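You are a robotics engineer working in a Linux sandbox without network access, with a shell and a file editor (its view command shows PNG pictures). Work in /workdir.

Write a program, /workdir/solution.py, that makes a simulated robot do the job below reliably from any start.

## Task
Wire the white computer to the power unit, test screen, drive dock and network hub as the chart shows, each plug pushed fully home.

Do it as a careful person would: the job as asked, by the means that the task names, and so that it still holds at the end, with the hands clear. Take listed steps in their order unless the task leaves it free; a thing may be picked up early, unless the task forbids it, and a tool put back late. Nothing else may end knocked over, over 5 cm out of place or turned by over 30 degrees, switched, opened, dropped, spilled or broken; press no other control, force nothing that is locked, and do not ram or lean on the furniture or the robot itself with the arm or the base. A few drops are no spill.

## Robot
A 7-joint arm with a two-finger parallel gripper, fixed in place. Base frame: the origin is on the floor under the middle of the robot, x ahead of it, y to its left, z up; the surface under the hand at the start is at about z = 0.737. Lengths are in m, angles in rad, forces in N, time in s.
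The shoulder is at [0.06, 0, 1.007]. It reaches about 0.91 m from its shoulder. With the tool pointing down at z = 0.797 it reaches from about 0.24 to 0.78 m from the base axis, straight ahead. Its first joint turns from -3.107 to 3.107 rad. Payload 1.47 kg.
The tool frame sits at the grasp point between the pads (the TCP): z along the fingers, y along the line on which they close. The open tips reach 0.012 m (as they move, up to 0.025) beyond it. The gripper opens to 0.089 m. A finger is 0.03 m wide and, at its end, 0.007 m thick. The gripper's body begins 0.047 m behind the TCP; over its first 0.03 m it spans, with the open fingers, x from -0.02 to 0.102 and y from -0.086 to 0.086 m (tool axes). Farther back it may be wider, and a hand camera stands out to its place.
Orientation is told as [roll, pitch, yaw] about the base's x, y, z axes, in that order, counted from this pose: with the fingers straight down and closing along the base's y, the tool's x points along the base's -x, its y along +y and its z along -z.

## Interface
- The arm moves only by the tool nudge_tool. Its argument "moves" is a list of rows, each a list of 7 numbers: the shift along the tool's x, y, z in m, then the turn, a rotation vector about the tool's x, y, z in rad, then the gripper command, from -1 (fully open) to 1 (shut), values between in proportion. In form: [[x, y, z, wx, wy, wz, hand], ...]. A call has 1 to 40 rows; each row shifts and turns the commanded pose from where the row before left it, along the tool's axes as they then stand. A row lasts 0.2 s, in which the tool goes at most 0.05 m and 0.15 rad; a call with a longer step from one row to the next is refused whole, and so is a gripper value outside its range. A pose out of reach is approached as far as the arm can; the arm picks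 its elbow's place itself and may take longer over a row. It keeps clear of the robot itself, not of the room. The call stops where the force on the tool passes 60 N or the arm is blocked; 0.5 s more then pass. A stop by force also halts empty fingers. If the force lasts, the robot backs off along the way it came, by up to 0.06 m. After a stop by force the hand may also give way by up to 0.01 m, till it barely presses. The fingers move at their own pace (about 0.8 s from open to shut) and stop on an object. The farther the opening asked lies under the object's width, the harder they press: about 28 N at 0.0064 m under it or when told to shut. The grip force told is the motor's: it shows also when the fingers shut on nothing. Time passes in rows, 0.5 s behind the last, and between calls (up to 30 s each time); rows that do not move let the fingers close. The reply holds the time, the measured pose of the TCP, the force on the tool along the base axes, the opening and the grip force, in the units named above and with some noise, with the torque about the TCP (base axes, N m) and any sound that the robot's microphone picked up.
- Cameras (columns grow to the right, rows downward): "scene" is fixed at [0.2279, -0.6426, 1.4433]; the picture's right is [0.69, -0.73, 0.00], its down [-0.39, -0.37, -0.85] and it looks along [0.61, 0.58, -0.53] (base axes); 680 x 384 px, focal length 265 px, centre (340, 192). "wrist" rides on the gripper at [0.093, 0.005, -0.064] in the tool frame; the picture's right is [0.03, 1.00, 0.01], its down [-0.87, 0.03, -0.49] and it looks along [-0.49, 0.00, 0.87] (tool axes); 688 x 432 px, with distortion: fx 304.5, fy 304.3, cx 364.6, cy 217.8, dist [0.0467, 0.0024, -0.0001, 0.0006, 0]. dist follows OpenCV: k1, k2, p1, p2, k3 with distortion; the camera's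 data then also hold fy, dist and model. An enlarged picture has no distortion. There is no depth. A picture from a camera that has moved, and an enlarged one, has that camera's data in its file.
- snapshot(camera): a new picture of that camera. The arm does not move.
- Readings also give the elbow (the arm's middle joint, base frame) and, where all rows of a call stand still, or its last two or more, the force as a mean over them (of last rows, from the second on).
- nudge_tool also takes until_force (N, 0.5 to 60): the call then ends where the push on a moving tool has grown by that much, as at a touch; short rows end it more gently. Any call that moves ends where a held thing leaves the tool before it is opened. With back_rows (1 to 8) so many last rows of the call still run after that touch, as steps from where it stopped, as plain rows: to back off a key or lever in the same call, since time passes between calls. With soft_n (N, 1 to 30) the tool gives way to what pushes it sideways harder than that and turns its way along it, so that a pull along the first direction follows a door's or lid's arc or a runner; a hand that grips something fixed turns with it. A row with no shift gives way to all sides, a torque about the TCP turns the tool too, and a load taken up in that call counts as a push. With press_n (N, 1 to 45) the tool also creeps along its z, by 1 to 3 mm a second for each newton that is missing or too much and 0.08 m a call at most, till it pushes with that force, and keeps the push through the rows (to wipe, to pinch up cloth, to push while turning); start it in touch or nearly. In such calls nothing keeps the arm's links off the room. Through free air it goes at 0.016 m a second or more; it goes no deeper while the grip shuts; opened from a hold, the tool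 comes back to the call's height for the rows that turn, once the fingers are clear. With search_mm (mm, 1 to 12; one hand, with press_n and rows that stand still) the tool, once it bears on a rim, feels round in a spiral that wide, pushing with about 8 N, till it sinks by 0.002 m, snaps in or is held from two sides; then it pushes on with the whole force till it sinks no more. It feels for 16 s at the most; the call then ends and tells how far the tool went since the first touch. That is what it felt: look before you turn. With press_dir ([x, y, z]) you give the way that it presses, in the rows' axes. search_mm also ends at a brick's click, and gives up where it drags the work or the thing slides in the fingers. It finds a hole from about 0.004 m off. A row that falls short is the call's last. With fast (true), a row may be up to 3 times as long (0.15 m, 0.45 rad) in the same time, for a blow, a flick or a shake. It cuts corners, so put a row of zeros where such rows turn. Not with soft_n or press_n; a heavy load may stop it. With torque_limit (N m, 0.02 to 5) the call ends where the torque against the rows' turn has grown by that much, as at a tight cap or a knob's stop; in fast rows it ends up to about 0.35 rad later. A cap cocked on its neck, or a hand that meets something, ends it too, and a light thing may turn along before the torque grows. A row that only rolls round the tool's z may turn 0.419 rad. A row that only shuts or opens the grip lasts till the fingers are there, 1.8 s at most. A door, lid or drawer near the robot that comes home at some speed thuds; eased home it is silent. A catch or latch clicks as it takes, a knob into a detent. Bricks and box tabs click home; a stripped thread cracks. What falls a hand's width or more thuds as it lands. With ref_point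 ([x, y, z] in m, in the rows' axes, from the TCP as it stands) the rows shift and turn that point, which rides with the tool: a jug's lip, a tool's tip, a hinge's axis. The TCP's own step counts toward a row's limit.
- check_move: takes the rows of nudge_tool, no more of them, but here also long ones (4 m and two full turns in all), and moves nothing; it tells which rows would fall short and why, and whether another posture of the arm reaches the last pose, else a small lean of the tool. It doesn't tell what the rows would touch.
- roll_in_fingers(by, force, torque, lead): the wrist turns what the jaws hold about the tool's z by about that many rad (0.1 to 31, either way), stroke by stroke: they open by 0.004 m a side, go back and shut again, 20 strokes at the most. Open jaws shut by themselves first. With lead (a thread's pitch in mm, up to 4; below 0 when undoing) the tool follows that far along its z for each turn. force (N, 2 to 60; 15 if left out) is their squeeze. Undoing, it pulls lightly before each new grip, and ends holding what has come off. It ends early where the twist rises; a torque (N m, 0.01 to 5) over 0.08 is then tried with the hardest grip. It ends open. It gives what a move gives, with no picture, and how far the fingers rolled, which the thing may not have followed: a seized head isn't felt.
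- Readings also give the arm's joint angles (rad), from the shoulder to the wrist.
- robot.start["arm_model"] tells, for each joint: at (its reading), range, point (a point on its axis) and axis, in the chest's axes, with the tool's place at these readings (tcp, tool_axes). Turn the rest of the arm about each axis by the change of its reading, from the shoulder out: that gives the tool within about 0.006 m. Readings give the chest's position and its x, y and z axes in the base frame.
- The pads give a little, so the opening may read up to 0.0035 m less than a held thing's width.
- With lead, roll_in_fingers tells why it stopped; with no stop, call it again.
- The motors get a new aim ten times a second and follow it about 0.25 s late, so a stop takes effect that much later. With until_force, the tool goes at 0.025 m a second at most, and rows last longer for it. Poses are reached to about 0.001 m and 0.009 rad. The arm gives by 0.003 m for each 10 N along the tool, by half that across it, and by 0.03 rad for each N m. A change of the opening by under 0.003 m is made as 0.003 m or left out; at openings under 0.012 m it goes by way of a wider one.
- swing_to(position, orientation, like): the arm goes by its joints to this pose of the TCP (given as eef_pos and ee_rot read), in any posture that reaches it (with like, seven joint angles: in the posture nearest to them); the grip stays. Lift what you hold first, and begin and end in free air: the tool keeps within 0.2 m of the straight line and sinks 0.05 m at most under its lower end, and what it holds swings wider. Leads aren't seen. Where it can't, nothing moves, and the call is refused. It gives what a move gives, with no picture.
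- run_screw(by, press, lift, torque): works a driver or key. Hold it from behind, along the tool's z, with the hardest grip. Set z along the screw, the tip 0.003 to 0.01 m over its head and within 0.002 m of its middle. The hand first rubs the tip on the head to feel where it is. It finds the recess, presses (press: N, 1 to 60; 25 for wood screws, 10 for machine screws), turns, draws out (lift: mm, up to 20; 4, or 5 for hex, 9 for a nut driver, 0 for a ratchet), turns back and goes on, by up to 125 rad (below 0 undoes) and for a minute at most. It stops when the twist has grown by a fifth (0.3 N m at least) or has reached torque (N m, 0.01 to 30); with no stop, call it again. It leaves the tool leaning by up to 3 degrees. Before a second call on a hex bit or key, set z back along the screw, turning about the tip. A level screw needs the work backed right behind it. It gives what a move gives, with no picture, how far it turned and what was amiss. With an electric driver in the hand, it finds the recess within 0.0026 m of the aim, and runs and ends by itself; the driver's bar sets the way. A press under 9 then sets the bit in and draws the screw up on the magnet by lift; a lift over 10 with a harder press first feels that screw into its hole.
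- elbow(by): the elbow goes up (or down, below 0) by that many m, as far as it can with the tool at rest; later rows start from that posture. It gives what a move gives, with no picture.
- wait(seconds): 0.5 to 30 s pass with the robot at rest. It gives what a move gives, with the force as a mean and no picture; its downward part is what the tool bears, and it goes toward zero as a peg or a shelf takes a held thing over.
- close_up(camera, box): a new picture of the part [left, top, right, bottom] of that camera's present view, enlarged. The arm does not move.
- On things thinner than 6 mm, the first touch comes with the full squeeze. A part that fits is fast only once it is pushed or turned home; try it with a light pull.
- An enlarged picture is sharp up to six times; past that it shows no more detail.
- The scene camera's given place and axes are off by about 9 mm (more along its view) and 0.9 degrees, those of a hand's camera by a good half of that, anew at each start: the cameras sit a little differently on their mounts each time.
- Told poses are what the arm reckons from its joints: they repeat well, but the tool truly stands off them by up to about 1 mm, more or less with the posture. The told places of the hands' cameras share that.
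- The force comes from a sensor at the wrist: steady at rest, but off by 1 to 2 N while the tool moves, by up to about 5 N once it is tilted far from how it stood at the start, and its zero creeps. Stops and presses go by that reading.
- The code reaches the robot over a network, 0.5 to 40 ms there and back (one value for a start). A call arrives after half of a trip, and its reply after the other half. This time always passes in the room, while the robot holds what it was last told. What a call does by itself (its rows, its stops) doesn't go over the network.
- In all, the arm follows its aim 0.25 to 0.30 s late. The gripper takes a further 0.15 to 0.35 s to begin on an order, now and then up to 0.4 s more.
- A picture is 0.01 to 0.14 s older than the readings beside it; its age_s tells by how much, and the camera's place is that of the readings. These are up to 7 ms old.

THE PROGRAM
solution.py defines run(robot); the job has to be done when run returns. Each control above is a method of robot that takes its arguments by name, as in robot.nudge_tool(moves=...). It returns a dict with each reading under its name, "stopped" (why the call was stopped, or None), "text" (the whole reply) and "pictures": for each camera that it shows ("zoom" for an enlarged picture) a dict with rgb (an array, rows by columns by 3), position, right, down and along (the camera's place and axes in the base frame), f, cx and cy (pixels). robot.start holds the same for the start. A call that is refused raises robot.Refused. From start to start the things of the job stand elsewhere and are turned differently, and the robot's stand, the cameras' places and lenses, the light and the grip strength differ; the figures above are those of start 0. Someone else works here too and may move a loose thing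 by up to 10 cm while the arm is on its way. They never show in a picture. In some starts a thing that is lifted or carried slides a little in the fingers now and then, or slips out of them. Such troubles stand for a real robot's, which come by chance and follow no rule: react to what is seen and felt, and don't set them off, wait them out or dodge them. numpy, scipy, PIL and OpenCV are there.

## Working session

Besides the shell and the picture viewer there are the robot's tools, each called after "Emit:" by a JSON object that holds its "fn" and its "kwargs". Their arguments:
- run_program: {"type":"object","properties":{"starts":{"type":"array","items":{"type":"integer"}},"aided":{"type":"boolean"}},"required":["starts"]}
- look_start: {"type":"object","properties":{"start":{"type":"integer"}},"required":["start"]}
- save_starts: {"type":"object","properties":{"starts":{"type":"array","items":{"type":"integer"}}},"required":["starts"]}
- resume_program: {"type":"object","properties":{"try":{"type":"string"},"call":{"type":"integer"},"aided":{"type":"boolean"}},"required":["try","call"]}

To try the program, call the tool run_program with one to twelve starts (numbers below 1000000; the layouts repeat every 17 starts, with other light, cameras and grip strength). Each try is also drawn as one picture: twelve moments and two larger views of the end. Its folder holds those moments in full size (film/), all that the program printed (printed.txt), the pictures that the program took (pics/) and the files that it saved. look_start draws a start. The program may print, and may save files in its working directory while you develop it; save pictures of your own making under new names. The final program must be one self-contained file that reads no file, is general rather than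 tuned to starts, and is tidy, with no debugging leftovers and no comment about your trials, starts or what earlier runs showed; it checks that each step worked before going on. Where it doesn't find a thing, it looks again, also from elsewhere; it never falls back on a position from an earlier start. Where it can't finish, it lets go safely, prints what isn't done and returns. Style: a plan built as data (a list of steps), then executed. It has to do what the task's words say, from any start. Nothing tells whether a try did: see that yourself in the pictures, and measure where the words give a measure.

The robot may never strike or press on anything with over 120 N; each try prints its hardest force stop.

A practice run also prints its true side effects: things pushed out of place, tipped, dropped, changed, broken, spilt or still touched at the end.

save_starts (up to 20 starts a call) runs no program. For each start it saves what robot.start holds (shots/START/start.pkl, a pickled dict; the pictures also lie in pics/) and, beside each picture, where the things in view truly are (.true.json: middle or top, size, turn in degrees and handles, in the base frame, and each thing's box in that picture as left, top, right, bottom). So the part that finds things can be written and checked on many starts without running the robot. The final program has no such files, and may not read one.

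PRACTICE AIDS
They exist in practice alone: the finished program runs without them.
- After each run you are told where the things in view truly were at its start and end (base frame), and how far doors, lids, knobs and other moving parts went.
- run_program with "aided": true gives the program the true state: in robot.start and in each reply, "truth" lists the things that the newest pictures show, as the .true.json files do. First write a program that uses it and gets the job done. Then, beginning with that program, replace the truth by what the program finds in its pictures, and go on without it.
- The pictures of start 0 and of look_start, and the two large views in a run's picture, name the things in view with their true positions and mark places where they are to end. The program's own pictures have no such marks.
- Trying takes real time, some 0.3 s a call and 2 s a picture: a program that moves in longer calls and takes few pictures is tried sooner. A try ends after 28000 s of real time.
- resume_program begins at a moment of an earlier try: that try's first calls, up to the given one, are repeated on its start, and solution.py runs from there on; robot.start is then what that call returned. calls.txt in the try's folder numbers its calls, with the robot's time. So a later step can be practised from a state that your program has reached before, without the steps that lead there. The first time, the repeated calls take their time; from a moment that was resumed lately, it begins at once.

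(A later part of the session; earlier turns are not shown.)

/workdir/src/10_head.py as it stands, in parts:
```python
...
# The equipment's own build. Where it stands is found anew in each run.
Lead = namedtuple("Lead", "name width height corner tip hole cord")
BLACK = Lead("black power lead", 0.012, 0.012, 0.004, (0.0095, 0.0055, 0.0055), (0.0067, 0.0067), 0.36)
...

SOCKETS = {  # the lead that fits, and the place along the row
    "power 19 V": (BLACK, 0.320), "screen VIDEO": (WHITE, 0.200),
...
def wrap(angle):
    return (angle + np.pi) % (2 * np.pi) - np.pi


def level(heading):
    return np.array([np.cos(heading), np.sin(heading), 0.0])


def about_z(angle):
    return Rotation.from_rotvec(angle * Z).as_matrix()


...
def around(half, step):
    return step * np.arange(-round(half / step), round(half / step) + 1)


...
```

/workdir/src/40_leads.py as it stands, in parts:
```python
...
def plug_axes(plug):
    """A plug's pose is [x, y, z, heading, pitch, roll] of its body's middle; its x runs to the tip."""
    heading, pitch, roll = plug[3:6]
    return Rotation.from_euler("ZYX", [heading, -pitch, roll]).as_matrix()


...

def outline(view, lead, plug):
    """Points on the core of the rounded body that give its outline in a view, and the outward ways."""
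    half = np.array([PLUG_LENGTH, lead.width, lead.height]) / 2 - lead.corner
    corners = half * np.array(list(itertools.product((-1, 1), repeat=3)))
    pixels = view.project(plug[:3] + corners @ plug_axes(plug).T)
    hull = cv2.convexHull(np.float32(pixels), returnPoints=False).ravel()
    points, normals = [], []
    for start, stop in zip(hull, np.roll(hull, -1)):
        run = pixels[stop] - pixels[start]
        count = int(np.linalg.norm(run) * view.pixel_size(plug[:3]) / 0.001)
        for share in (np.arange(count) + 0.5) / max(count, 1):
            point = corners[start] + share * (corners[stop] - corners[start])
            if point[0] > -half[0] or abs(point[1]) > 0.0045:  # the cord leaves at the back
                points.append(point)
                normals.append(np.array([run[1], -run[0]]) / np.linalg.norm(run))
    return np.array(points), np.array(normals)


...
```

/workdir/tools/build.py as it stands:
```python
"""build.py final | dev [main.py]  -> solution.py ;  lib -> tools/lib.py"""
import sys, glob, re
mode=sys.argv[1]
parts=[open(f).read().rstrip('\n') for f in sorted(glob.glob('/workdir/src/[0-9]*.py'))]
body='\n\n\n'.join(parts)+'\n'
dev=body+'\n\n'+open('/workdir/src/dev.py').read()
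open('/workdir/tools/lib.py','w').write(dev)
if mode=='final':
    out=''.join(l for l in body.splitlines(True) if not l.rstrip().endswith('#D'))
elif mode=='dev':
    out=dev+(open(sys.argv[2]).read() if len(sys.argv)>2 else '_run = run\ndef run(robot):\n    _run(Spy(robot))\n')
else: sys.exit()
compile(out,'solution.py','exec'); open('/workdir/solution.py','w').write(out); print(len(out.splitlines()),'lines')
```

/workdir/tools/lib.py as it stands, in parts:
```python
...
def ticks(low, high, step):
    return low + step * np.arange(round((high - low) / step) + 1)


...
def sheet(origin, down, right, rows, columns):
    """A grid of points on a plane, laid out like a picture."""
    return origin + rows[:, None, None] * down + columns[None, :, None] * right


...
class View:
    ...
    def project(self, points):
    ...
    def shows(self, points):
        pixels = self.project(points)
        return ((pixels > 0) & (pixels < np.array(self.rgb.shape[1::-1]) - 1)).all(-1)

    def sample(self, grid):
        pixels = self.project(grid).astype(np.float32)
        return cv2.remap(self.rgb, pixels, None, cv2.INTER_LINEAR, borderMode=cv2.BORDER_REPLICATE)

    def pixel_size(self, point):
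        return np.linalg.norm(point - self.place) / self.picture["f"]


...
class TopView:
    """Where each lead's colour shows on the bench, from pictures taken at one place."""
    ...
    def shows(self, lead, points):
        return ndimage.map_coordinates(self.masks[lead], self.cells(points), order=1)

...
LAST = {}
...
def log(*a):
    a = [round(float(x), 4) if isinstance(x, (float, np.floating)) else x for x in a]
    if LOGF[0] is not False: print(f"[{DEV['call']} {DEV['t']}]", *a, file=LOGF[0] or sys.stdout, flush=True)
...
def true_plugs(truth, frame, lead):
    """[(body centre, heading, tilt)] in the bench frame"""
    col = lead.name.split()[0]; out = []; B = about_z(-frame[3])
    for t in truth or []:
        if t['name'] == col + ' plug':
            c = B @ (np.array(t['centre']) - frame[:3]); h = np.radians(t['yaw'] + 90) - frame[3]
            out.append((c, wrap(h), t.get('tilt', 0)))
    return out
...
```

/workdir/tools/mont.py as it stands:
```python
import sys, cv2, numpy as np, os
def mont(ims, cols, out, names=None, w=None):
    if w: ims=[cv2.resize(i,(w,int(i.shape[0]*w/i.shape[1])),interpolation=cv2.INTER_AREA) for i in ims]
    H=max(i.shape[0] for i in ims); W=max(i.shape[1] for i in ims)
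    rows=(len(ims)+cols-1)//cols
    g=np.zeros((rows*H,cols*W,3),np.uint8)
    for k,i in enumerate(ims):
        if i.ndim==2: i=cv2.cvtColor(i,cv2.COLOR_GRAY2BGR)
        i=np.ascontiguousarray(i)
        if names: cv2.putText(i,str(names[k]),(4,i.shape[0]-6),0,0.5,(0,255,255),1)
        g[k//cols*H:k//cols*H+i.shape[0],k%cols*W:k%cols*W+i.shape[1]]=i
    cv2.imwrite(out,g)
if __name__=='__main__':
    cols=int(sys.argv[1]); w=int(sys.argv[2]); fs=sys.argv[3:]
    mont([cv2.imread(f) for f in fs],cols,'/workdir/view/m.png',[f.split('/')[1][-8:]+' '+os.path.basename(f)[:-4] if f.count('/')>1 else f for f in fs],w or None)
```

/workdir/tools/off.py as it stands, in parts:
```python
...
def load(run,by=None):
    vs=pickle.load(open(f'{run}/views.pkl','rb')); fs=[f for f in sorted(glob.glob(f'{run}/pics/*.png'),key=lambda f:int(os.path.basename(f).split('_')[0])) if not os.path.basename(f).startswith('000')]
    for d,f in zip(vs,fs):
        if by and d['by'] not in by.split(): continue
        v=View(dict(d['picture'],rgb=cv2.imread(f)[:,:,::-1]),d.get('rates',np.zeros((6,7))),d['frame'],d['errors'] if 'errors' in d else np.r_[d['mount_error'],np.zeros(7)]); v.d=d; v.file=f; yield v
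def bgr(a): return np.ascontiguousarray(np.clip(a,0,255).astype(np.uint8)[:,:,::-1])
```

```bash
cd /workdir && cat src/30_row.py; cat tools/off.py; cat tools/summ.py; cat tools/lg; ls runs tools
```

```text
def match_row(view):
    """Finds the line on which the units' faces stand by their colours; gives score, place and turn."""
    cell = 0.004
    xs, ys = ticks(-0.038, 0.046, cell), ticks(-0.39, 0.36, cell)
    pattern = np.zeros((len(xs), len(ys), 3), np.float32)
    for _, right, left, colour in UNITS:
        pattern[np.ix_(xs > 0, (ys > right) & (ys < left))] = np.log(colour)
    opponents = np.float32([[0.2, 1, 0.5], [0.2, -1, 0.5], [0.2, 0, -1]])
    pattern = pattern @ opponents
    best = (-1.0, None, 0.0)
    for turn in ticks(-0.7, 0.7, 0.02):
        grid = sheet(view.place * [1, 1, 0], level(turn), level(turn + np.pi / 2),
                     ticks(-0.2, 0.55, cell), ticks(-0.75, 0.75, cell))
        plan = np.log(view.sample(grid) + 25) @ opponents
        shown = view.shows(grid)
        plan[~shown] = np.median(plan[shown], axis=0)
        _, score, _, (column, row) = cv2.minMaxLoc(cv2.matchTemplate(plan, pattern, cv2.TM_CCOEFF_NORMED))
        if score > best[0]:
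            best = (score, grid[row, column] - about_z(turn) @ [xs[0], ys[0], 0], turn)
    return best


def socket_likeness(view, place, lead, cell, margin):
    """How well an empty socket, a dark hole with a rim, fits the face at each cell around a place."""
    width, height = lead.hole
    across, down = np.meshgrid(*[around(size / 2 + 0.0035, cell) for size in lead.hole])
    outside = (np.hypot(across, down) - width / 2 if width == height
               else np.maximum(abs(across) - width / 2, abs(down) - height / 2))
    soft = max(0.0003, 1.5 * view.pixel_size(place))
    hole = np.clip(0.5 - outside / soft, 0, 1)
    rim = np.clip(0.5 - (outside - 0.0008) / soft, 0, 1) - hole
    shapes = [np.float32(shape - shape.mean()) for shape in (hole, rim)]
    unmix = np.linalg.inv([[(one * other).sum() for one in shapes] for other in shapes])
    rows, columns = (around(cell * (count // 2 + margin), cell) for count in hole.shape)
    face = view.sample(sheet(place, -Z, -Y, rows, columns))
    window = np.ones(hole.shape, np.float32)
    explained = spread = tones = 0
    for channel in cv2.split(cv2.GaussianBlur(face - face.mean((0, 1)), (0, 0), 0.8)):
        sums = np.stack([cv2.matchTemplate(channel, shape, cv2.TM_CCORR) for shape in shapes], -1)
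        tones = tones + sums @ unmix
        explained = explained + (sums @ unmix * sums).sum(-1)
        spread = (spread + cv2.matchTemplate(channel ** 2, window, cv2.TM_CCORR) + 2 * window.size
                  - cv2.matchTemplate(channel, window, cv2.TM_CCORR) ** 2 / window.size)
    return explained / spread * (tones[..., 1] > tones[..., 0])


def match_sockets(view, places, reach):
    """The common shift along the face at which the named sockets are seen, or None."""
    cell = max(0.00015, reach / 100)
    margin = round(reach / cell)
    score = np.mean([socket_likeness(view, place, SOCKETS[name][0], cell, margin)
                     for name, place in places.items()], axis=0)
    down, right = np.array(np.unravel_index(score.argmax(), score.shape)) - margin
    LAST['socket'] = score.max()  #D
    if score.max() < 0.55 or max(abs(down), abs(right)) == margin:
        return None
    return -cell * (down * Z + right * Y)


class Bench:
    """What is known of the work place."""

    def __init__(self, arm):
        self.arm = arm
        self.sockets = {name: np.array([0.0, y, SOCKET_HEIGHT]) for name, (_, y) in SOCKETS.items()}
        self.plugged = set()

    def find_units(self):
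        """Sets the bench frame roughly, from pictures taken high above."""
        arm = self.arm
        arm.unwind()
        arm.opening = 0.03
        for x, y, heading in ((0.40, 0.2, 0.1), (0.42, -0.05, -0.1), (0.30, 0.35, 0.5), (0.35, -0.25, -0.5)):
            arm.set_frame(np.array([0.0, 0.0, ROUGH_BENCH_HEIGHT, 0.0]))
            pose = np.array([x, y, 0.42, heading, 0.65, 0.0])
            for _ in range(2):
                arm.swing(pose)
                score, place, turn = match_row(arm.look())
                log('row', score, place, turn)  #D
                if score < 0.45:
                    break
                arm.set_frame(arm.frame + np.r_[about_z(arm.frame[3]) @ place, turn])
                pose = np.array([-0.27, 0.0, 0.36, 0.0, 0.85, 0.0])
            else:
                view = arm.look(SOCKET_HEIGHT * Z, 0.32)
                shift = match_sockets(view, {name: place for name, place in self.sockets.items()
                                             if name.startswith("computer")}, 0.06)
                log('coarse', shift, LAST['socket'])  #D
                if shift is not None:
                    place = view.cast(SOCKET_HEIGHT * Z + shift, SOCKET_HEIGHT) - SOCKET_HEIGHT * Z
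                    arm.set_frame(arm.frame + np.r_[about_z(arm.frame[3]) @ place, 0.0])
                    return
        raise Setback("the row of units was not found")

    def socket_view(self, y, distance, heading, dip, lean, width):
        """Looks at the faces around y, from a direction that dips below the level."""
        target = np.array([0.0, y, SOCKET_HEIGHT])
        pose = np.r_[target - distance * (np.cos(dip) * level(heading) - np.sin(dip) * Z), heading, lean, 0.0]
        self.arm.move(shifted(pose, pose[:3] - self.arm.camera(pose)[0]), rest=2)
        return self.arm.look(target, width)

    def measure_sockets(self):
        """Fits the bench frame, the sockets' places and the robot's own errors to views from many sides."""
        arm = self.arm
        stations = ((0.0, 0.42, 0.0, 0.95, 0.80, 0.26), (0.26, 0.26, 0.55, 0.95, 0.85, 0.2),
                    (0.0, 0.21, 0.75, 1.00, 0.90, 0.2), (0.0, 0.21, 0.0, 0.90, 1.10, 0.23),
                    (0.0, 0.22, 0.0, 1.00, 0.60, 0.23), (0.0, 0.21, -0.70, 1.00, 0.90, 0.2),
                    (-0.265, 0.23, -0.40, 0.95, 0.90, 0.22))
        views = [self.socket_view(*station) for station in stations]
        names = list(SOCKETS)
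        nominal = np.array([self.sockets[name] for name in names])
        prior = np.r_[arm.frame, arm.errors, nominal.ravel()]
        spread = np.r_[[0.02] * 3, 0.05, [0.005] * 3, [0.008] * 3, [0.002] * 7,
                       [0.0001, 0.0005, 0.0001] * len(names)]

        def adopt(state):
            for view in views:
                view.correct(state[:4], state[4:17])
            return state[17:].reshape(-1, 3)

        def misfit(state):
            places = adopt(state)
            errors = [(view.project(places[index]) - pixel) * view.pixel_size(places[index]) / 0.00012
                      for view, index, pixel in sightings]
            return np.r_[np.ravel(errors), (state - prior) / spread]

        state = prior
        for reach, needed in ((0.02, 5), (0.012, 10), (0.003, 16)):
            sightings = []
            for view, (index, place) in itertools.product(views, enumerate(adopt(state))):
                if view.shows(place + np.outer([-1, 1], [0, 0.011, 0.007])).all():
                    shift = match_sockets(view, {names[index]: place}, reach)
                    if shift is not None:
                        sightings.append((view, index, view.project(place + shift)))
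            if len(sightings) < needed:
                raise Setback("too few sockets were seen")
            state = least_squares(misfit, state, x_scale=spread, loss="soft_l1", f_scale=2.0).x
            errors = abs(misfit(state)[:2 * len(sightings)])
            log('BA', len(sightings), [sum(s[0] is v for s in sightings) for v in views], errors.std() * .12, errors.max() * .12)  #D
        if np.percentile(errors, 80) > 5:
            raise Setback("the views of the sockets do not agree")
        arm.set_frame(state[:4])
        arm.errors = state[4:17]
        self.sockets = dict(zip(names, adopt(state)))
        log('frame', state[:4].round(5).tolist(), 'mount', state[4:17].round(5).tolist(), '\n', ((adopt(state) - nominal).T * 1000).round(2))  #D

    def read_chart(self):
        """Gives the two sockets that the chart joins with each lead."""
        for y, x, height, lean in ((-0.1, -0.14, 0.30, 1.15), (0.05, -0.12, 0.24, 1.3), (-0.2, -0.10, 0.34, 1.05)):
            self.arm.move(np.array([x, y, height, 0.0, lean, 0.0]), rest=1)
            for view in ((np.array([0.2, y, 0.12]), 0.7), ()):
                drawn = trace_chart(self.arm.look(*view))
                if drawn:
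                    return {lead: drawn.get(lead) or [name for name in SOCKETS if SOCKETS[name][0] == lead]
                            for lead in LEADS}
        raise Setback("the chart could not be read")


def trace_chart(view):
    """Reads where the blue and yellow lines end; the other two leads have only two sockets each.

    The chart draws the sockets to scale, with a line running down from each one that is used.
    The inner two of the four uprights have one socket to go to, and so give the scale.
    """
    cell = 0.001
    chart = view.sample(sheet(np.array([0.16, 0.0, 0.0]), np.array([0.34, 0.0, 0.94]), -Y,
                              ticks(0.02, 0.24, cell), ticks(-0.45, 0.45, cell)))
    red, green, blue = cv2.split(np.log(cv2.blur(chart, (1, 3)) + 8))
    tint = (red + green) / 2 - blue
    tint -= ndimage.median_filter(tint, size=(1, 15))
    votes = Counter()
    for line in tint:
        uprights = []
        for lead, stroke in ((BLUE, line < -0.25), (YELLOW, line > 0.25)):
            runs = ndimage.find_objects(ndimage.label(stroke)[0])
            uprights += [((run.start + run.stop) / 2, lead) for run, in runs if run.stop - run.start > 1]
        uprights.sort()
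        for first in range(len(uprights) - 3):
            (usb, net, dock, hub), leads = zip(*uprights[first:first + 4])
            if leads == (BLUE, YELLOW, BLUE, YELLOW) and 0.025 < (dock - net) * cell < 0.08:
                scale = (SOCKETS["dock USB"][1] - SOCKETS["computer NET"][1]) / (dock - net)
                LAST.setdefault('chart', []).append([SOCKETS["computer NET"][1] + (at - net) * scale for at in (usb, hub)] + [dock - net])  #D
                votes[tuple(name for lead, at in ((BLUE, usb), (YELLOW, hub)) for name, (fits, y) in SOCKETS.items()
                            if fits == lead and abs(SOCKETS["computer NET"][1] + (at - net) * scale - y) < 0.018)] += 1
    log('chart', votes, np.median(LAST.pop('chart', [[0]]), axis=0))  #D
    for names, count in votes.most_common(1):
        if len(names) == 2 and count >= max(8, 0.7 * sum(votes.values())):
            return {BLUE: [names[0], "dock USB"], YELLOW: ["computer NET", names[1]]}
    return None
import os,sys,glob,pickle,json
os.system('python3 /workdir/tools/build.py lib')
sys.path.insert(0,'/workdir/tools')
from lib import *
import lib
from mont import mont
def load(run,by=None):
    vs=pickle.load(open(f'{run}/views.pkl','rb')); fs=[f for f in sorted(glob.glob(f'{run}/pics/*.png'),key=lambda f:int(os.path.basename(f).split('_')[0])) if not os.path.basename(f).startswith('000')]
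    for d,f in zip(vs,fs):
        if by and d['by'] not in by.split(): continue
        v=View(dict(d['picture'],rgb=cv2.imread(f)[:,:,::-1]),d.get('rates',np.zeros((6,7))),d['frame'],d['errors'] if 'errors' in d else np.r_[d['mount_error'],np.zeros(7)]); v.d=d; v.file=f; yield v
def bgr(a): return np.ascontiguousarray(np.clip(a,0,255).astype(np.uint8)[:,:,::-1])
"""summ.py RUNDIR... : one line per event of interest"""
import sys,re
for d in sys.argv[1:]:
    out=[]; peak=0; n=0
    for l in open(d+'/log.txt'):
        m=re.match(r'\[(\d+) [\d.]+\] (.*)',l)
        if not m: continue
        c,t=m.groups()
        if t.startswith('push'):
            f=float(re.findall(r'\[([^\]]*)\]',t)[1].split()[0]); peak=max(peak,-f); n+=1
        elif t.startswith('SEATED'):
            out.append(f"OK({t.split(' [')[0][7:].replace('computer','c')} {peak:.0f}N/{n})"); peak=n=0
        elif t.startswith('SETBACK'): out.append(f'@{c} !!{t[8:].split()[0]} '+t.split('lead ',1)[-1]+(f' {peak:.0f}N/{n}' if n else '')); peak=n=0
        elif 'STOP' in t: out.append(f'@{c} STOP {t.split()[1]}:'+t.split('STOP')[1][:60].strip())
        elif 'REFUSED' in t: out.append(f'@{c} refused')
        elif t.startswith('*'): out.append(f'@{c} {t[1:]}')
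        elif t.startswith('   mv') and re.search(r'thud|crack',t): out.append(f'@{c} THUD')
    print(d.split('/')[-1]+':','; '.join(out))
#!/bin/bash
# lg RUN FROM TO [grep -v pattern]
awk -v a=$2 -v b=$3 '{c=substr($1,2)+0; if(c>=a&&c<=b)print}' $1/log.txt | grep -v "${4:- mv }" | sed -E 's/ +/ /g; s/\[ /[/g; s/ \]/]/g; s/([[ -])0\./\1./g; s/^\[([0-9]+) [0-9.]+\]/\1/; s/ None$//; s/array//g' | cut -c1-${W:-170}
runs:
002_start0
004_start1
004_start14
004_start16
004_start2
005_start0
006_start0
007_start0
007_start17
008_start0
009_start0
010_start0
011_start0
012_start0
012_start14
012_start5
013_start0
013_start1
013_start10
013_start11
013_start12
013_start2
013_start3
013_start4
013_start6
013_start7
013_start8
013_start9
014_start11
014_start12
014_start4
014_start6

tools:
build.py
cam.py
explib.py
lg
lib.py
mont.py
off.py
py
sock.py
summ.py
tops.py
```

```bash
cd /workdir && cat tools/tops.py tools/mont.py tools/build.py && tools/py tools/tops.py 2 800 runs/013_start0 runs/013_start1 runs/013_start2 runs/013_start3 runs/013_start4 runs/013_start6 runs/013_start7 runs/013_start8 runs/013_start9 runs/013_start10
```

```text
"""tops.py COLS WIDTH run[:index,...]... -> view/m.png of rectified surveys (default: the last)"""
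from off import *
ims=[];names=[]
for a in sys.argv[3:]:
    run,_,idx=a.partition(':'); vs=list(load(run,'survey')); pairs=list(zip(vs[::2],vs[1::2]))
    for i in (range(len(pairs)) if idx=='all' else [int(x) for x in (idx or '-1').split(',')]):
        if i>=len(pairs): i=max(k for k,p in enumerate(pairs) if p[0].d['call']<=i)
        g=sheet(0.004*Z,-X,-Y,ticks(-.025,.30,.001),ticks(-.43,.43,.001)); out=np.zeros(g.shape)
        for v in pairs[i]: m=v.shows(g); out[m]=v.sample(g)[m]
        ims.append(bgr(out)); names.append(run.split('_')[-1]+f" @{v.d['call']}")
mont(ims,int(sys.argv[1]),'/workdir/view/m.png',names,w=int(sys.argv[2]))
import sys, cv2, numpy as np, os
def mont(ims, cols, out, names=None, w=None):
    if w: ims=[cv2.resize(i,(w,int(i.shape[0]*w/i.shape[1])),interpolation=cv2.INTER_AREA) for i in ims]
    H=max(i.shape[0] for i in ims); W=max(i.shape[1] for i in ims)
    rows=(len(ims)+cols-1)//cols
    g=np.zeros((rows*H,cols*W,3),np.uint8)
    for k,i in enumerate(ims):
        if i.ndim==2: i=cv2.cvtColor(i,cv2.COLOR_GRAY2BGR)
        i=np.ascontiguousarray(i)
        if names: cv2.putText(i,str(names[k]),(4,i.shape[0]-6),0,0.5,(0,255,255),1)
        g[k//cols*H:k//cols*H+i.shape[0],k%cols*W:k%cols*W+i.shape[1]]=i
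    cv2.imwrite(out,g)
if __name__=='__main__':
    cols=int(sys.argv[1]); w=int(sys.argv[2]); fs=sys.argv[3:]
    mont([cv2.imread(f) for f in fs],cols,'/workdir/view/m.png',[f.split('/')[1][-8:]+' '+os.path.basename(f)[:-4] if f.count('/')>1 else f for f in fs],w or None)
"""build.py final | dev [main.py]  -> solution.py ;  lib -> tools/lib.py"""
import sys, glob, re
mode=sys.argv[1]
parts=[open(f).read().rstrip('\n') for f in sorted(glob.glob('/workdir/src/[0-9]*.py'))]
body='\n\n\n'.join(parts)+'\n'
dev=body+'\n\n'+open('/workdir/src/dev.py').read()
open('/workdir/tools/lib.py','w').write(dev)
if mode=='final':
    out=''.join(l for l in body.splitlines(True) if not l.rstrip().endswith('#D'))
elif mode=='dev':
    out=dev+(open(sys.argv[2]).read() if len(sys.argv)>2 else '_run = run\ndef run(robot):\n    _run(Spy(robot))\n')
else: sys.exit()
compile(out,'solution.py','exec'); open('/workdir/solution.py','w').write(out); print(len(out.splitlines()),'lines')Traceback (most recent call last):
  File "/workdir/tools/tops.py", line 9, in <module>
    for v in pairs[i]: m=v.shows(g); out[m]=v.sample(g)[m]
             ~~~~~^^^
IndexError: list index out of range
```

View /workdir/view/m.png

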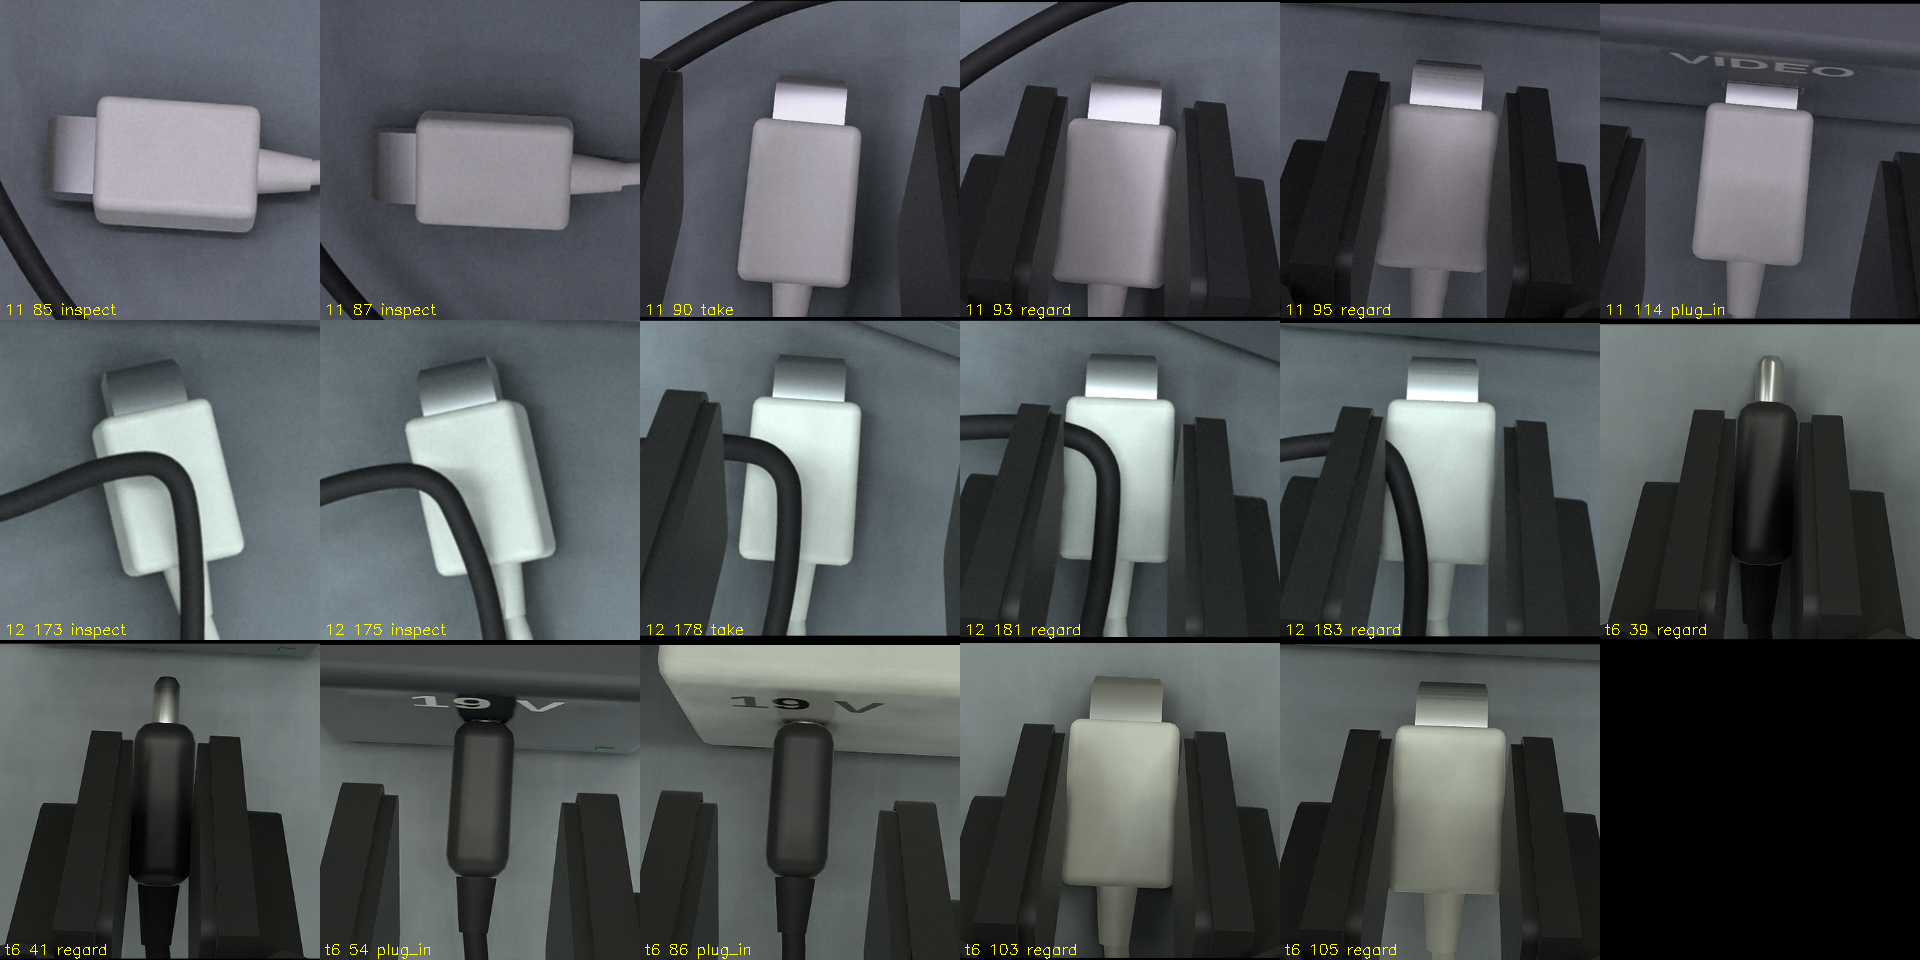

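```bash
cd /workdir && cat > /tmp/a.py <<'E'
from off import *
vs=list(load('runs/013_start0'))
print([(v.d['by'],v.d['call']) for v in vs])
E
tools/py /tmp/a.py
```

```text
[('find_units', 4), ('find_units', 7), ('find_units', 8), ('socket_view', 10), ('socket_view', 12), ('socket_view', 14), ('socket_view', 16), ('socket_view', 18), ('socket_view', 20), ('socket_view', 22), ('read_chart', 24), ('run', 27), ('run', 28), ('run', 29), ('run', 32), ('run', 33), ('run', 34)]
```

```bash
cd /workdir && cat > /tmp/a.py <<'E'
from off import *
ims=[];names=[]
for s in (0,1,2,3,4,6,7,8,9,10,11,12):
    vs=list(load(f'runs/013_start{s}','run'))[:3]
    g=sheet(0.004*Z,-X,-Y,ticks(-.025,.30,.001),ticks(-.43,.43,.001)); out=np.zeros(g.shape)
    for v in vs: m=v.shows(g); out[m]=v.sample(g)[m]
    ims.append(bgr(out)); names.append(str(s))
mont(ims,2,'/workdir/view/m.png',names,w=760)
E
tools/py /tmp/a.py
```

```text
(no output)
```

View /workdir/view/m.png

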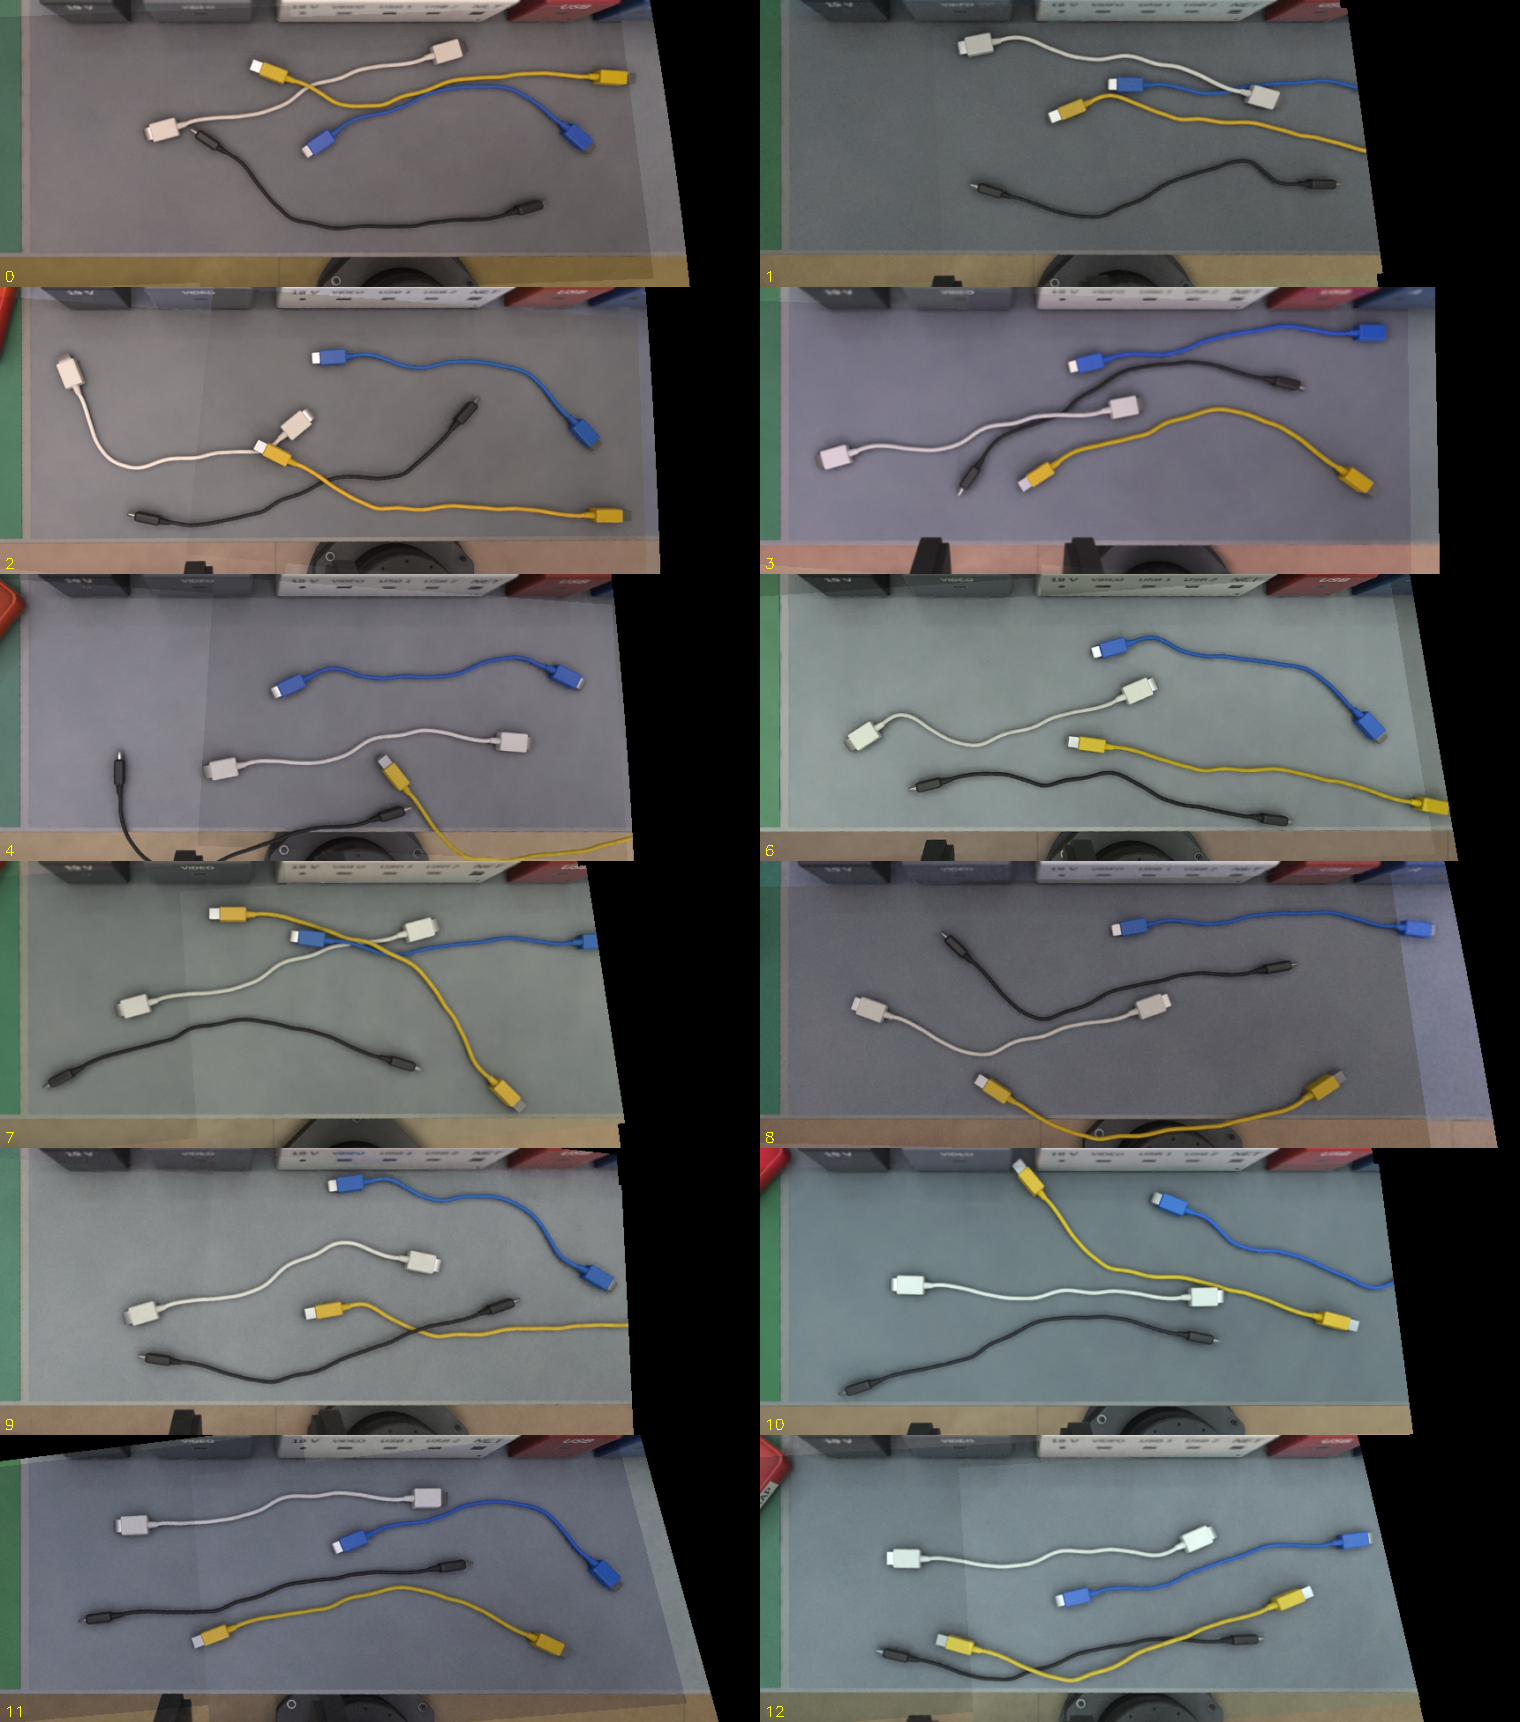

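```bash
cd /workdir && python3 - <<'E'
import re
s=open('src/40_leads.py').read()
a=s.index('def outline(')
s=s[:a]+'''def outline(view, lead, plug, hidden):
    """Points on the core of the rounded body that give its outline in a view, and the outward ways.

    Left out are the stretch where the cord leaves and a hidden width of the front.
    """
    half = np.array([PLUG_LENGTH, lead.width, lead.height]) / 2 - lead.corner
    corners = half * np.array(list(itertools.product((-1, 1), repeat=3)))

    def flat(points):
        pixels = view.project(plug[:3] + points @ plug_axes(plug).T) - view.project(plug[:3])
        return pixels @ [1, 1j] * view.pixel_size(plug[:3])

    hull = corners[cv2.convexHull(np.float32(np.c_[flat(corners).real, flat(corners).imag]), returnPoints=False)[:, 0]]
    ends = np.roll(hull, -1, axis=0)
    runs = flat(ends) - flat(hull)
    points, angles = [], []
    for start, stop, run, bend in zip(hull, ends, runs, np.angle(np.roll(runs, -1) / runs)):
        straight, curved = round(abs(run) / 0.001), round(abs(bend) * lead.corner / 0.0005)
        points.extend([*np.linspace(start, stop, straight), *[stop] * curved])
        angles.extend(np.angle(-1j * run) + np.r_[np.zeros(straight), np.linspace(0, bend, curved + 2)[1:-1]])
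    points, normals = np.array(points), np.exp(1j * np.array(angles))
    rim = (flat(points) + lead.corner * normals) * np.exp(-1j * np.angle(flat(0.01 * X)))
    shown = 2 * abs(rim.imag) > np.where(rim.real > 0, hidden, RELIEF_WIDTH + 0.001)
    return points[shown], np.c_[normals.real, normals.imag][shown]


def fit_plug(views, lead, guess, spread, seated=False):
    """Fits a plug's pose to its outlines; gives the pose and the share of the outline that agrees."""
    hidden = lead.width - 0.001 if seated else lead.tip[1] + 0.0015 if lead == WHITE else 0.0
    likenesses = [cv2.GaussianBlur(np.log(view.rgb + 12) @ np.float32(lead.colour), (0, 0), 1.0) for view in views]
    spread = np.r_[spread, 0.0002]
    frame = about_z(guess[3])

    def posed(change):
        return guess + np.r_[frame @ change[:3], change[3:6]]

    def rim(change, view, points, normals):
        """The last entry of the change is how much wider the plug looks than it is."""
        plug = posed(change)
        places = plug[:3] + points @ plug_axes(plug).T
        scale = view.picture["f"] / ((places - view.place) @ view.axes[:, 2])
        return view.project(places) + normals * ((lead.corner + change[6]) * scale)[:, None], scale

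    def misfit(change):
        errors = []
        for view, points, normals, found in edges:
            pixels, scale = rim(change, view, points, normals)
            errors.extend(((pixels - found) * normals).sum(-1) / scale / 0.0002)
        return np.r_[errors, change / spread]

    fits = []
    for start in (0.0, -0.8, 0.8):
        change = start * spread[0] * np.eye(7)[0]
        for reach in (0.004, 0.0025, 0.0015, 0.0008):
            edges, total = [], 0
            for view, likeness in zip(views, likenesses):
                points, normals = outline(view, lead, posed(change), hidden)
                pixels, scale = rim(change, view, points, normals)
                play = sum(((rim(change + step, view, points, normals)[0] - pixels) * normals).sum(-1) ** 2
                           for step in np.diag(spread)) ** 0.5 / scale
                offsets = around(reach + 0.0004, 0.00005)
                lines = np.float32(pixels[:, None] + normals[:, None] * np.outer(scale, offsets)[..., None])
                profiles = cv2.remap(likeness, lines, None, cv2.INTER_LINEAR, borderMode=cv2.BORDER_REPLICATE)
                drop = -20 * ndimage.gaussian_filter1d(profiles, 3, order=1)
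                drop *= abs(offsets) < np.minimum(reach, 2 * play)[:, None]
                best, clear = drop.argmax(-1), drop.max(-1) > 0.2
                edges.append((view, points[clear], normals[clear], lines[np.arange(len(lines)), best][clear]))
                total += len(points)
            change = least_squares(misfit, change, x_scale=spread, loss="cauchy", f_scale=reach / 0.0006,
                                   max_nfev=20).x
        fits.append((posed(change), (abs(misfit(change)[:-7]) < 2).sum() / total))
        if fits[-1][1] >= max(f[1] for f in fits): LAST['edges'] = edges; LAST['rims'] = [rim(change, v, *outline(v, lead, posed(change), hidden))[0] for v in views]; LAST['bias'] = change[6]  #D
    return max(fits, key=lambda fit: fit[1])
'''
open('src/40_leads.py','w').write(s)
s=open('src/10_head.py').read()
a=s.index('Lead = namedtuple'); b=s.index('SOCKETS = {')
s=s[:a]+'''Lead = namedtuple("Lead", "name colour cord width height corner tip hole")
BLACK = Lead("black power lead", (-0.35, -0.35, -0.3), 0.36,
             0.012, 0.012, 0.004, (0.0095, 0.0055), (0.0067, 0.0067))
WHITE = Lead("white video lead", (0.3, 0.3, 0.4), 0.29,
             0.021, 0.011, 0.002, (0.009, 0.014), (0.0152, 0.0057))
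BLUE = Lead("blue USB lead", (-0.5, -0.5, 1.0), 0.28,
            0.017, 0.010, 0.002, (0.009, 0.012), (0.0132, 0.0057))
YELLOW = Lead("yellow network lead", (0.3, 0.3, -0.6), 0.36,
              0.015, 0.013, 0.002, (0.013, 0.0117), (0.0129, 0.0092))
LEADS = (BLACK, WHITE, BLUE, YELLOW)
PLUG_LENGTH, RELIEF_LENGTH, RELIEF_WIDTH, CORD_WIDTH = 0.030, 0.010, 0.0075, 0.0045

'''+s[b:]
open('src/10_head.py','w').write(s)
E
cat > tools/fits.py <<'E'
"""offline check of fit_plug against truth"""
from off import *
import time
rng=np.random.default_rng(0)
def truth_for(v):
    p=v.d['args'][0]; best=None
    for lead in LEADS:
        for c,h,t in true_plugs(v.d['truth'],v.d['frame'],lead):
            d=np.linalg.norm(c-p)
            if best is None or d<best[0]: best=(d,lead,c,h,t)
    return best
res={}
for run in sys.argv[1:]:
    L=open(run+'/log.txt').read()
    vs=list(load(run,'inspect take regard plug_in')); i=0
    while i<len(vs):
        v=vs[i]; by=v.d['by']; views=vs[i:i+2] if by=='inspect' else [v]; i+=len(views)
        d,lead,c,h,t=truth_for(v)
        if d>0.015: continue
        if by=='inspect':
            import re
            m=re.search(r'\[%d [\d.]+\] inspect \[([^\]]*)\]'%views[1].d['call'],L); h0=float(m.group(1).split()[3])
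        else: h0=v.d['pose'][3]
        h=h0+wrap(2*(h-h0))/2
        tp=np.r_[c-level(h)*(lead.tip[0]-RELIEF_LENGTH)/2,h,0,0]
        for a in (-0.004,0.004):
            g=tp.copy(); g[:3]+=level(h)*a
            t0=time.time()
            if by=='inspect':
                g[:3]+=level(h+1.57)*rng.normal()*0.001; g[3]+=rng.normal()*0.05; g[2]=lead.height/2
                f,s=fit_plug(views,lead,g,[0.004,0.003,0.002,0.15,0.02,0.02]); f,s=fit_plug(views,lead,f,[0.001,0.001,0.002,0.05,0.1,0.1])
            elif by=='take': f,s=fit_plug(views,lead,g,[0.003,0.002,1e-4,0.05,0.005,0.005])
            elif by=='regard': f,s=fit_plug(views,lead,g,[0.004,0.0003,1e-4,0.005,0.005,0.005])
            else: f,s=fit_plug(views,lead,g,[0.005,0.0004,1e-4,0.02,0.005,0.005],seated=True)
            e=about_z(-h)@(f-tp)[:3]*1000
            res.setdefault((by,lead.name[:5]),[]).append(np.r_[e,np.degrees(f[3]-h),s,time.time()-t0])
            if abs(e[0])>1.8: print(run[-7:],v.d['call'],by,lead.name[:5],a,e.round(1),round(s,2),t)
for k,r in sorted(res.items()):
    r=np.array(r); print(k,len(r),'med',np.median(r,0).round(2),'sd',r.std(0)[:4].round(2),'minshare',r[:,4].min().round(2))
E
tools/py tools/fits.py runs/014_*
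```

```text
('inspect', 'black') 20 med [-0.52 -0.3   0.4   0.02  0.92  0.24] sd [0.65 0.45 0.7  0.42] minshare 0.85
('inspect', 'blue ') 20 med [-0.34  0.25  0.19 -0.05  1.    0.23] sd [0.58 0.33 0.75 0.32] minshare 0.9
('inspect', 'white') 24 med [-0.12  0.33 -0.07  0.14  1.    0.23] sd [0.52 0.64 0.22 0.3 ] minshare 0.87
('inspect', 'yello') 18 med [ 0.28  0.34 -0.44  0.02  1.    0.21] sd [0.45 0.42 0.63 0.35] minshare 0.96
('plug_in', 'black') 12 med [-0.06  0.29 -0.    0.09  1.    0.06] sd [0.48 0.68 0.   0.3 ] minshare 1.0
('plug_in', 'blue ') 12 med [-0.28  0.55 -0.   -0.09  1.    0.06] sd [0.28 0.62 0.   0.34] minshare 0.88
('plug_in', 'white') 10 med [-0.43  0.3  -0.    0.    1.    0.06] sd [0.22 0.62 0.   0.25] minshare 1.0
('plug_in', 'yello') 14 med [-0.13  0.65 -0.    0.26  1.    0.06] sd [0.62 0.79 0.   0.2 ] minshare 1.0
('regard', 'black') 24 med [-0.43  0.17  0.04  0.08  0.99  0.07] sd [0.31 0.7  0.01 0.24] minshare 0.91
('regard', 'blue ') 24 med [-0.28  0.32  0.04 -0.02  1.    0.07] sd [0.47 0.49 0.02 0.3 ] minshare 0.76
('regard', 'white') 28 med [-0.5   0.03  0.02 -0.05  0.82  0.08] sd [0.45 0.65 0.01 0.57] minshare 0.61
('regard', 'yello') 28 med [-0.11  0.02  0.05 -0.02  0.99  0.06] sd [0.45 0.53 0.02 0.32] minshare 0.71
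('take', 'black') 12 med [-0.47 -0.44  0.    0.04  1.    0.06] sd [0.55 0.58 0.01 0.33] minshare 1.0
('take', 'blue ') 12 med [-0.21  0.24 -0.   -0.07  1.    0.06] sd [0.53 0.38 0.01 0.35] minshare 0.88
('take', 'white') 14 med [-0.28  0.4   0.    0.13  1.    0.06] sd [0.45 0.48 0.01 0.18] minshare 0.91
('take', 'yello') 14 med [-0.15  0.19  0.   -0.21  1.    0.06] sd [0.4  0.37 0.01 0.34] minshare 1.0
```

```bash
cd /workdir && cat > /tmp/a.py <<'E'
from off import *
for run in sorted(glob.glob('runs/014_*')):
    out=[]
    for v in load(run,'inspect'):
        p=v.d['args'][0]
        lead=min(LEADS,key=lambda l:min([np.linalg.norm(c-p) for c,_,_ in true_plugs(v.d['truth'],v.d['frame'],l)]+[9]))
        t=TopView(v); near=np.linalg.norm(t.grid-p,axis=-1)<0.06
        blk=ndimage.binary_erosion(t.masks[BLACK]>0.6)&near
        if lead==BLACK: out.append(f'K{np.percentile(t.tone[blk],80):.2f}'); continue
        own=t.masks[lead]>0.5; zone=ndimage.maximum_filter(own,7)&~own&(abs(t.tint)<0.25)&(np.linalg.norm(t.grid-p,axis=-1)<0.025)
        out.append(f'{lead.name[:3]}{np.sort(t.tone[zone])[8]:.2f}')
    print(run[-7:],' '.join(out).replace('-0',''))
E
tools/py /tmp/a.py
```

```text
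start11 K.61 K.60 K.71 K.64 K.73 K.51 whi.73 whi.56 whi.60 whi.77 whi.59 whi.75 blu.87 blu.50 blu.61 blu.59 blu.60 blu.65 yel.56 yel.49 yel.61 yel.55
start12 K.75 K.55 K.60 K.71 K.71 K.72 whi.95 whi-1.14 whi.55 whi.59 whi.98 whi-1.10 whi.99 whi-1.07 blu.59 blu.62 blu.58 blu.53 yel.49 yel.54 yel.89 yel.88 yel.87 yel.88
_start4 K.60 K.64 K.58 K.57 whi.67 whi.55 whi.57 whi.70 whi.54 whi.71 blu.65 blu.61 blu.65 blu.51 yel.72 yel.53 yel.61 yel.59
_start6 K.64 K.61 K.60 K.62 whi.74 whi.63 whi.56 whi.65 blu.70 blu.60 blu.71 blu.59 blu.71 blu.57 yel.59 yel.57 yel.61 yel.51
```

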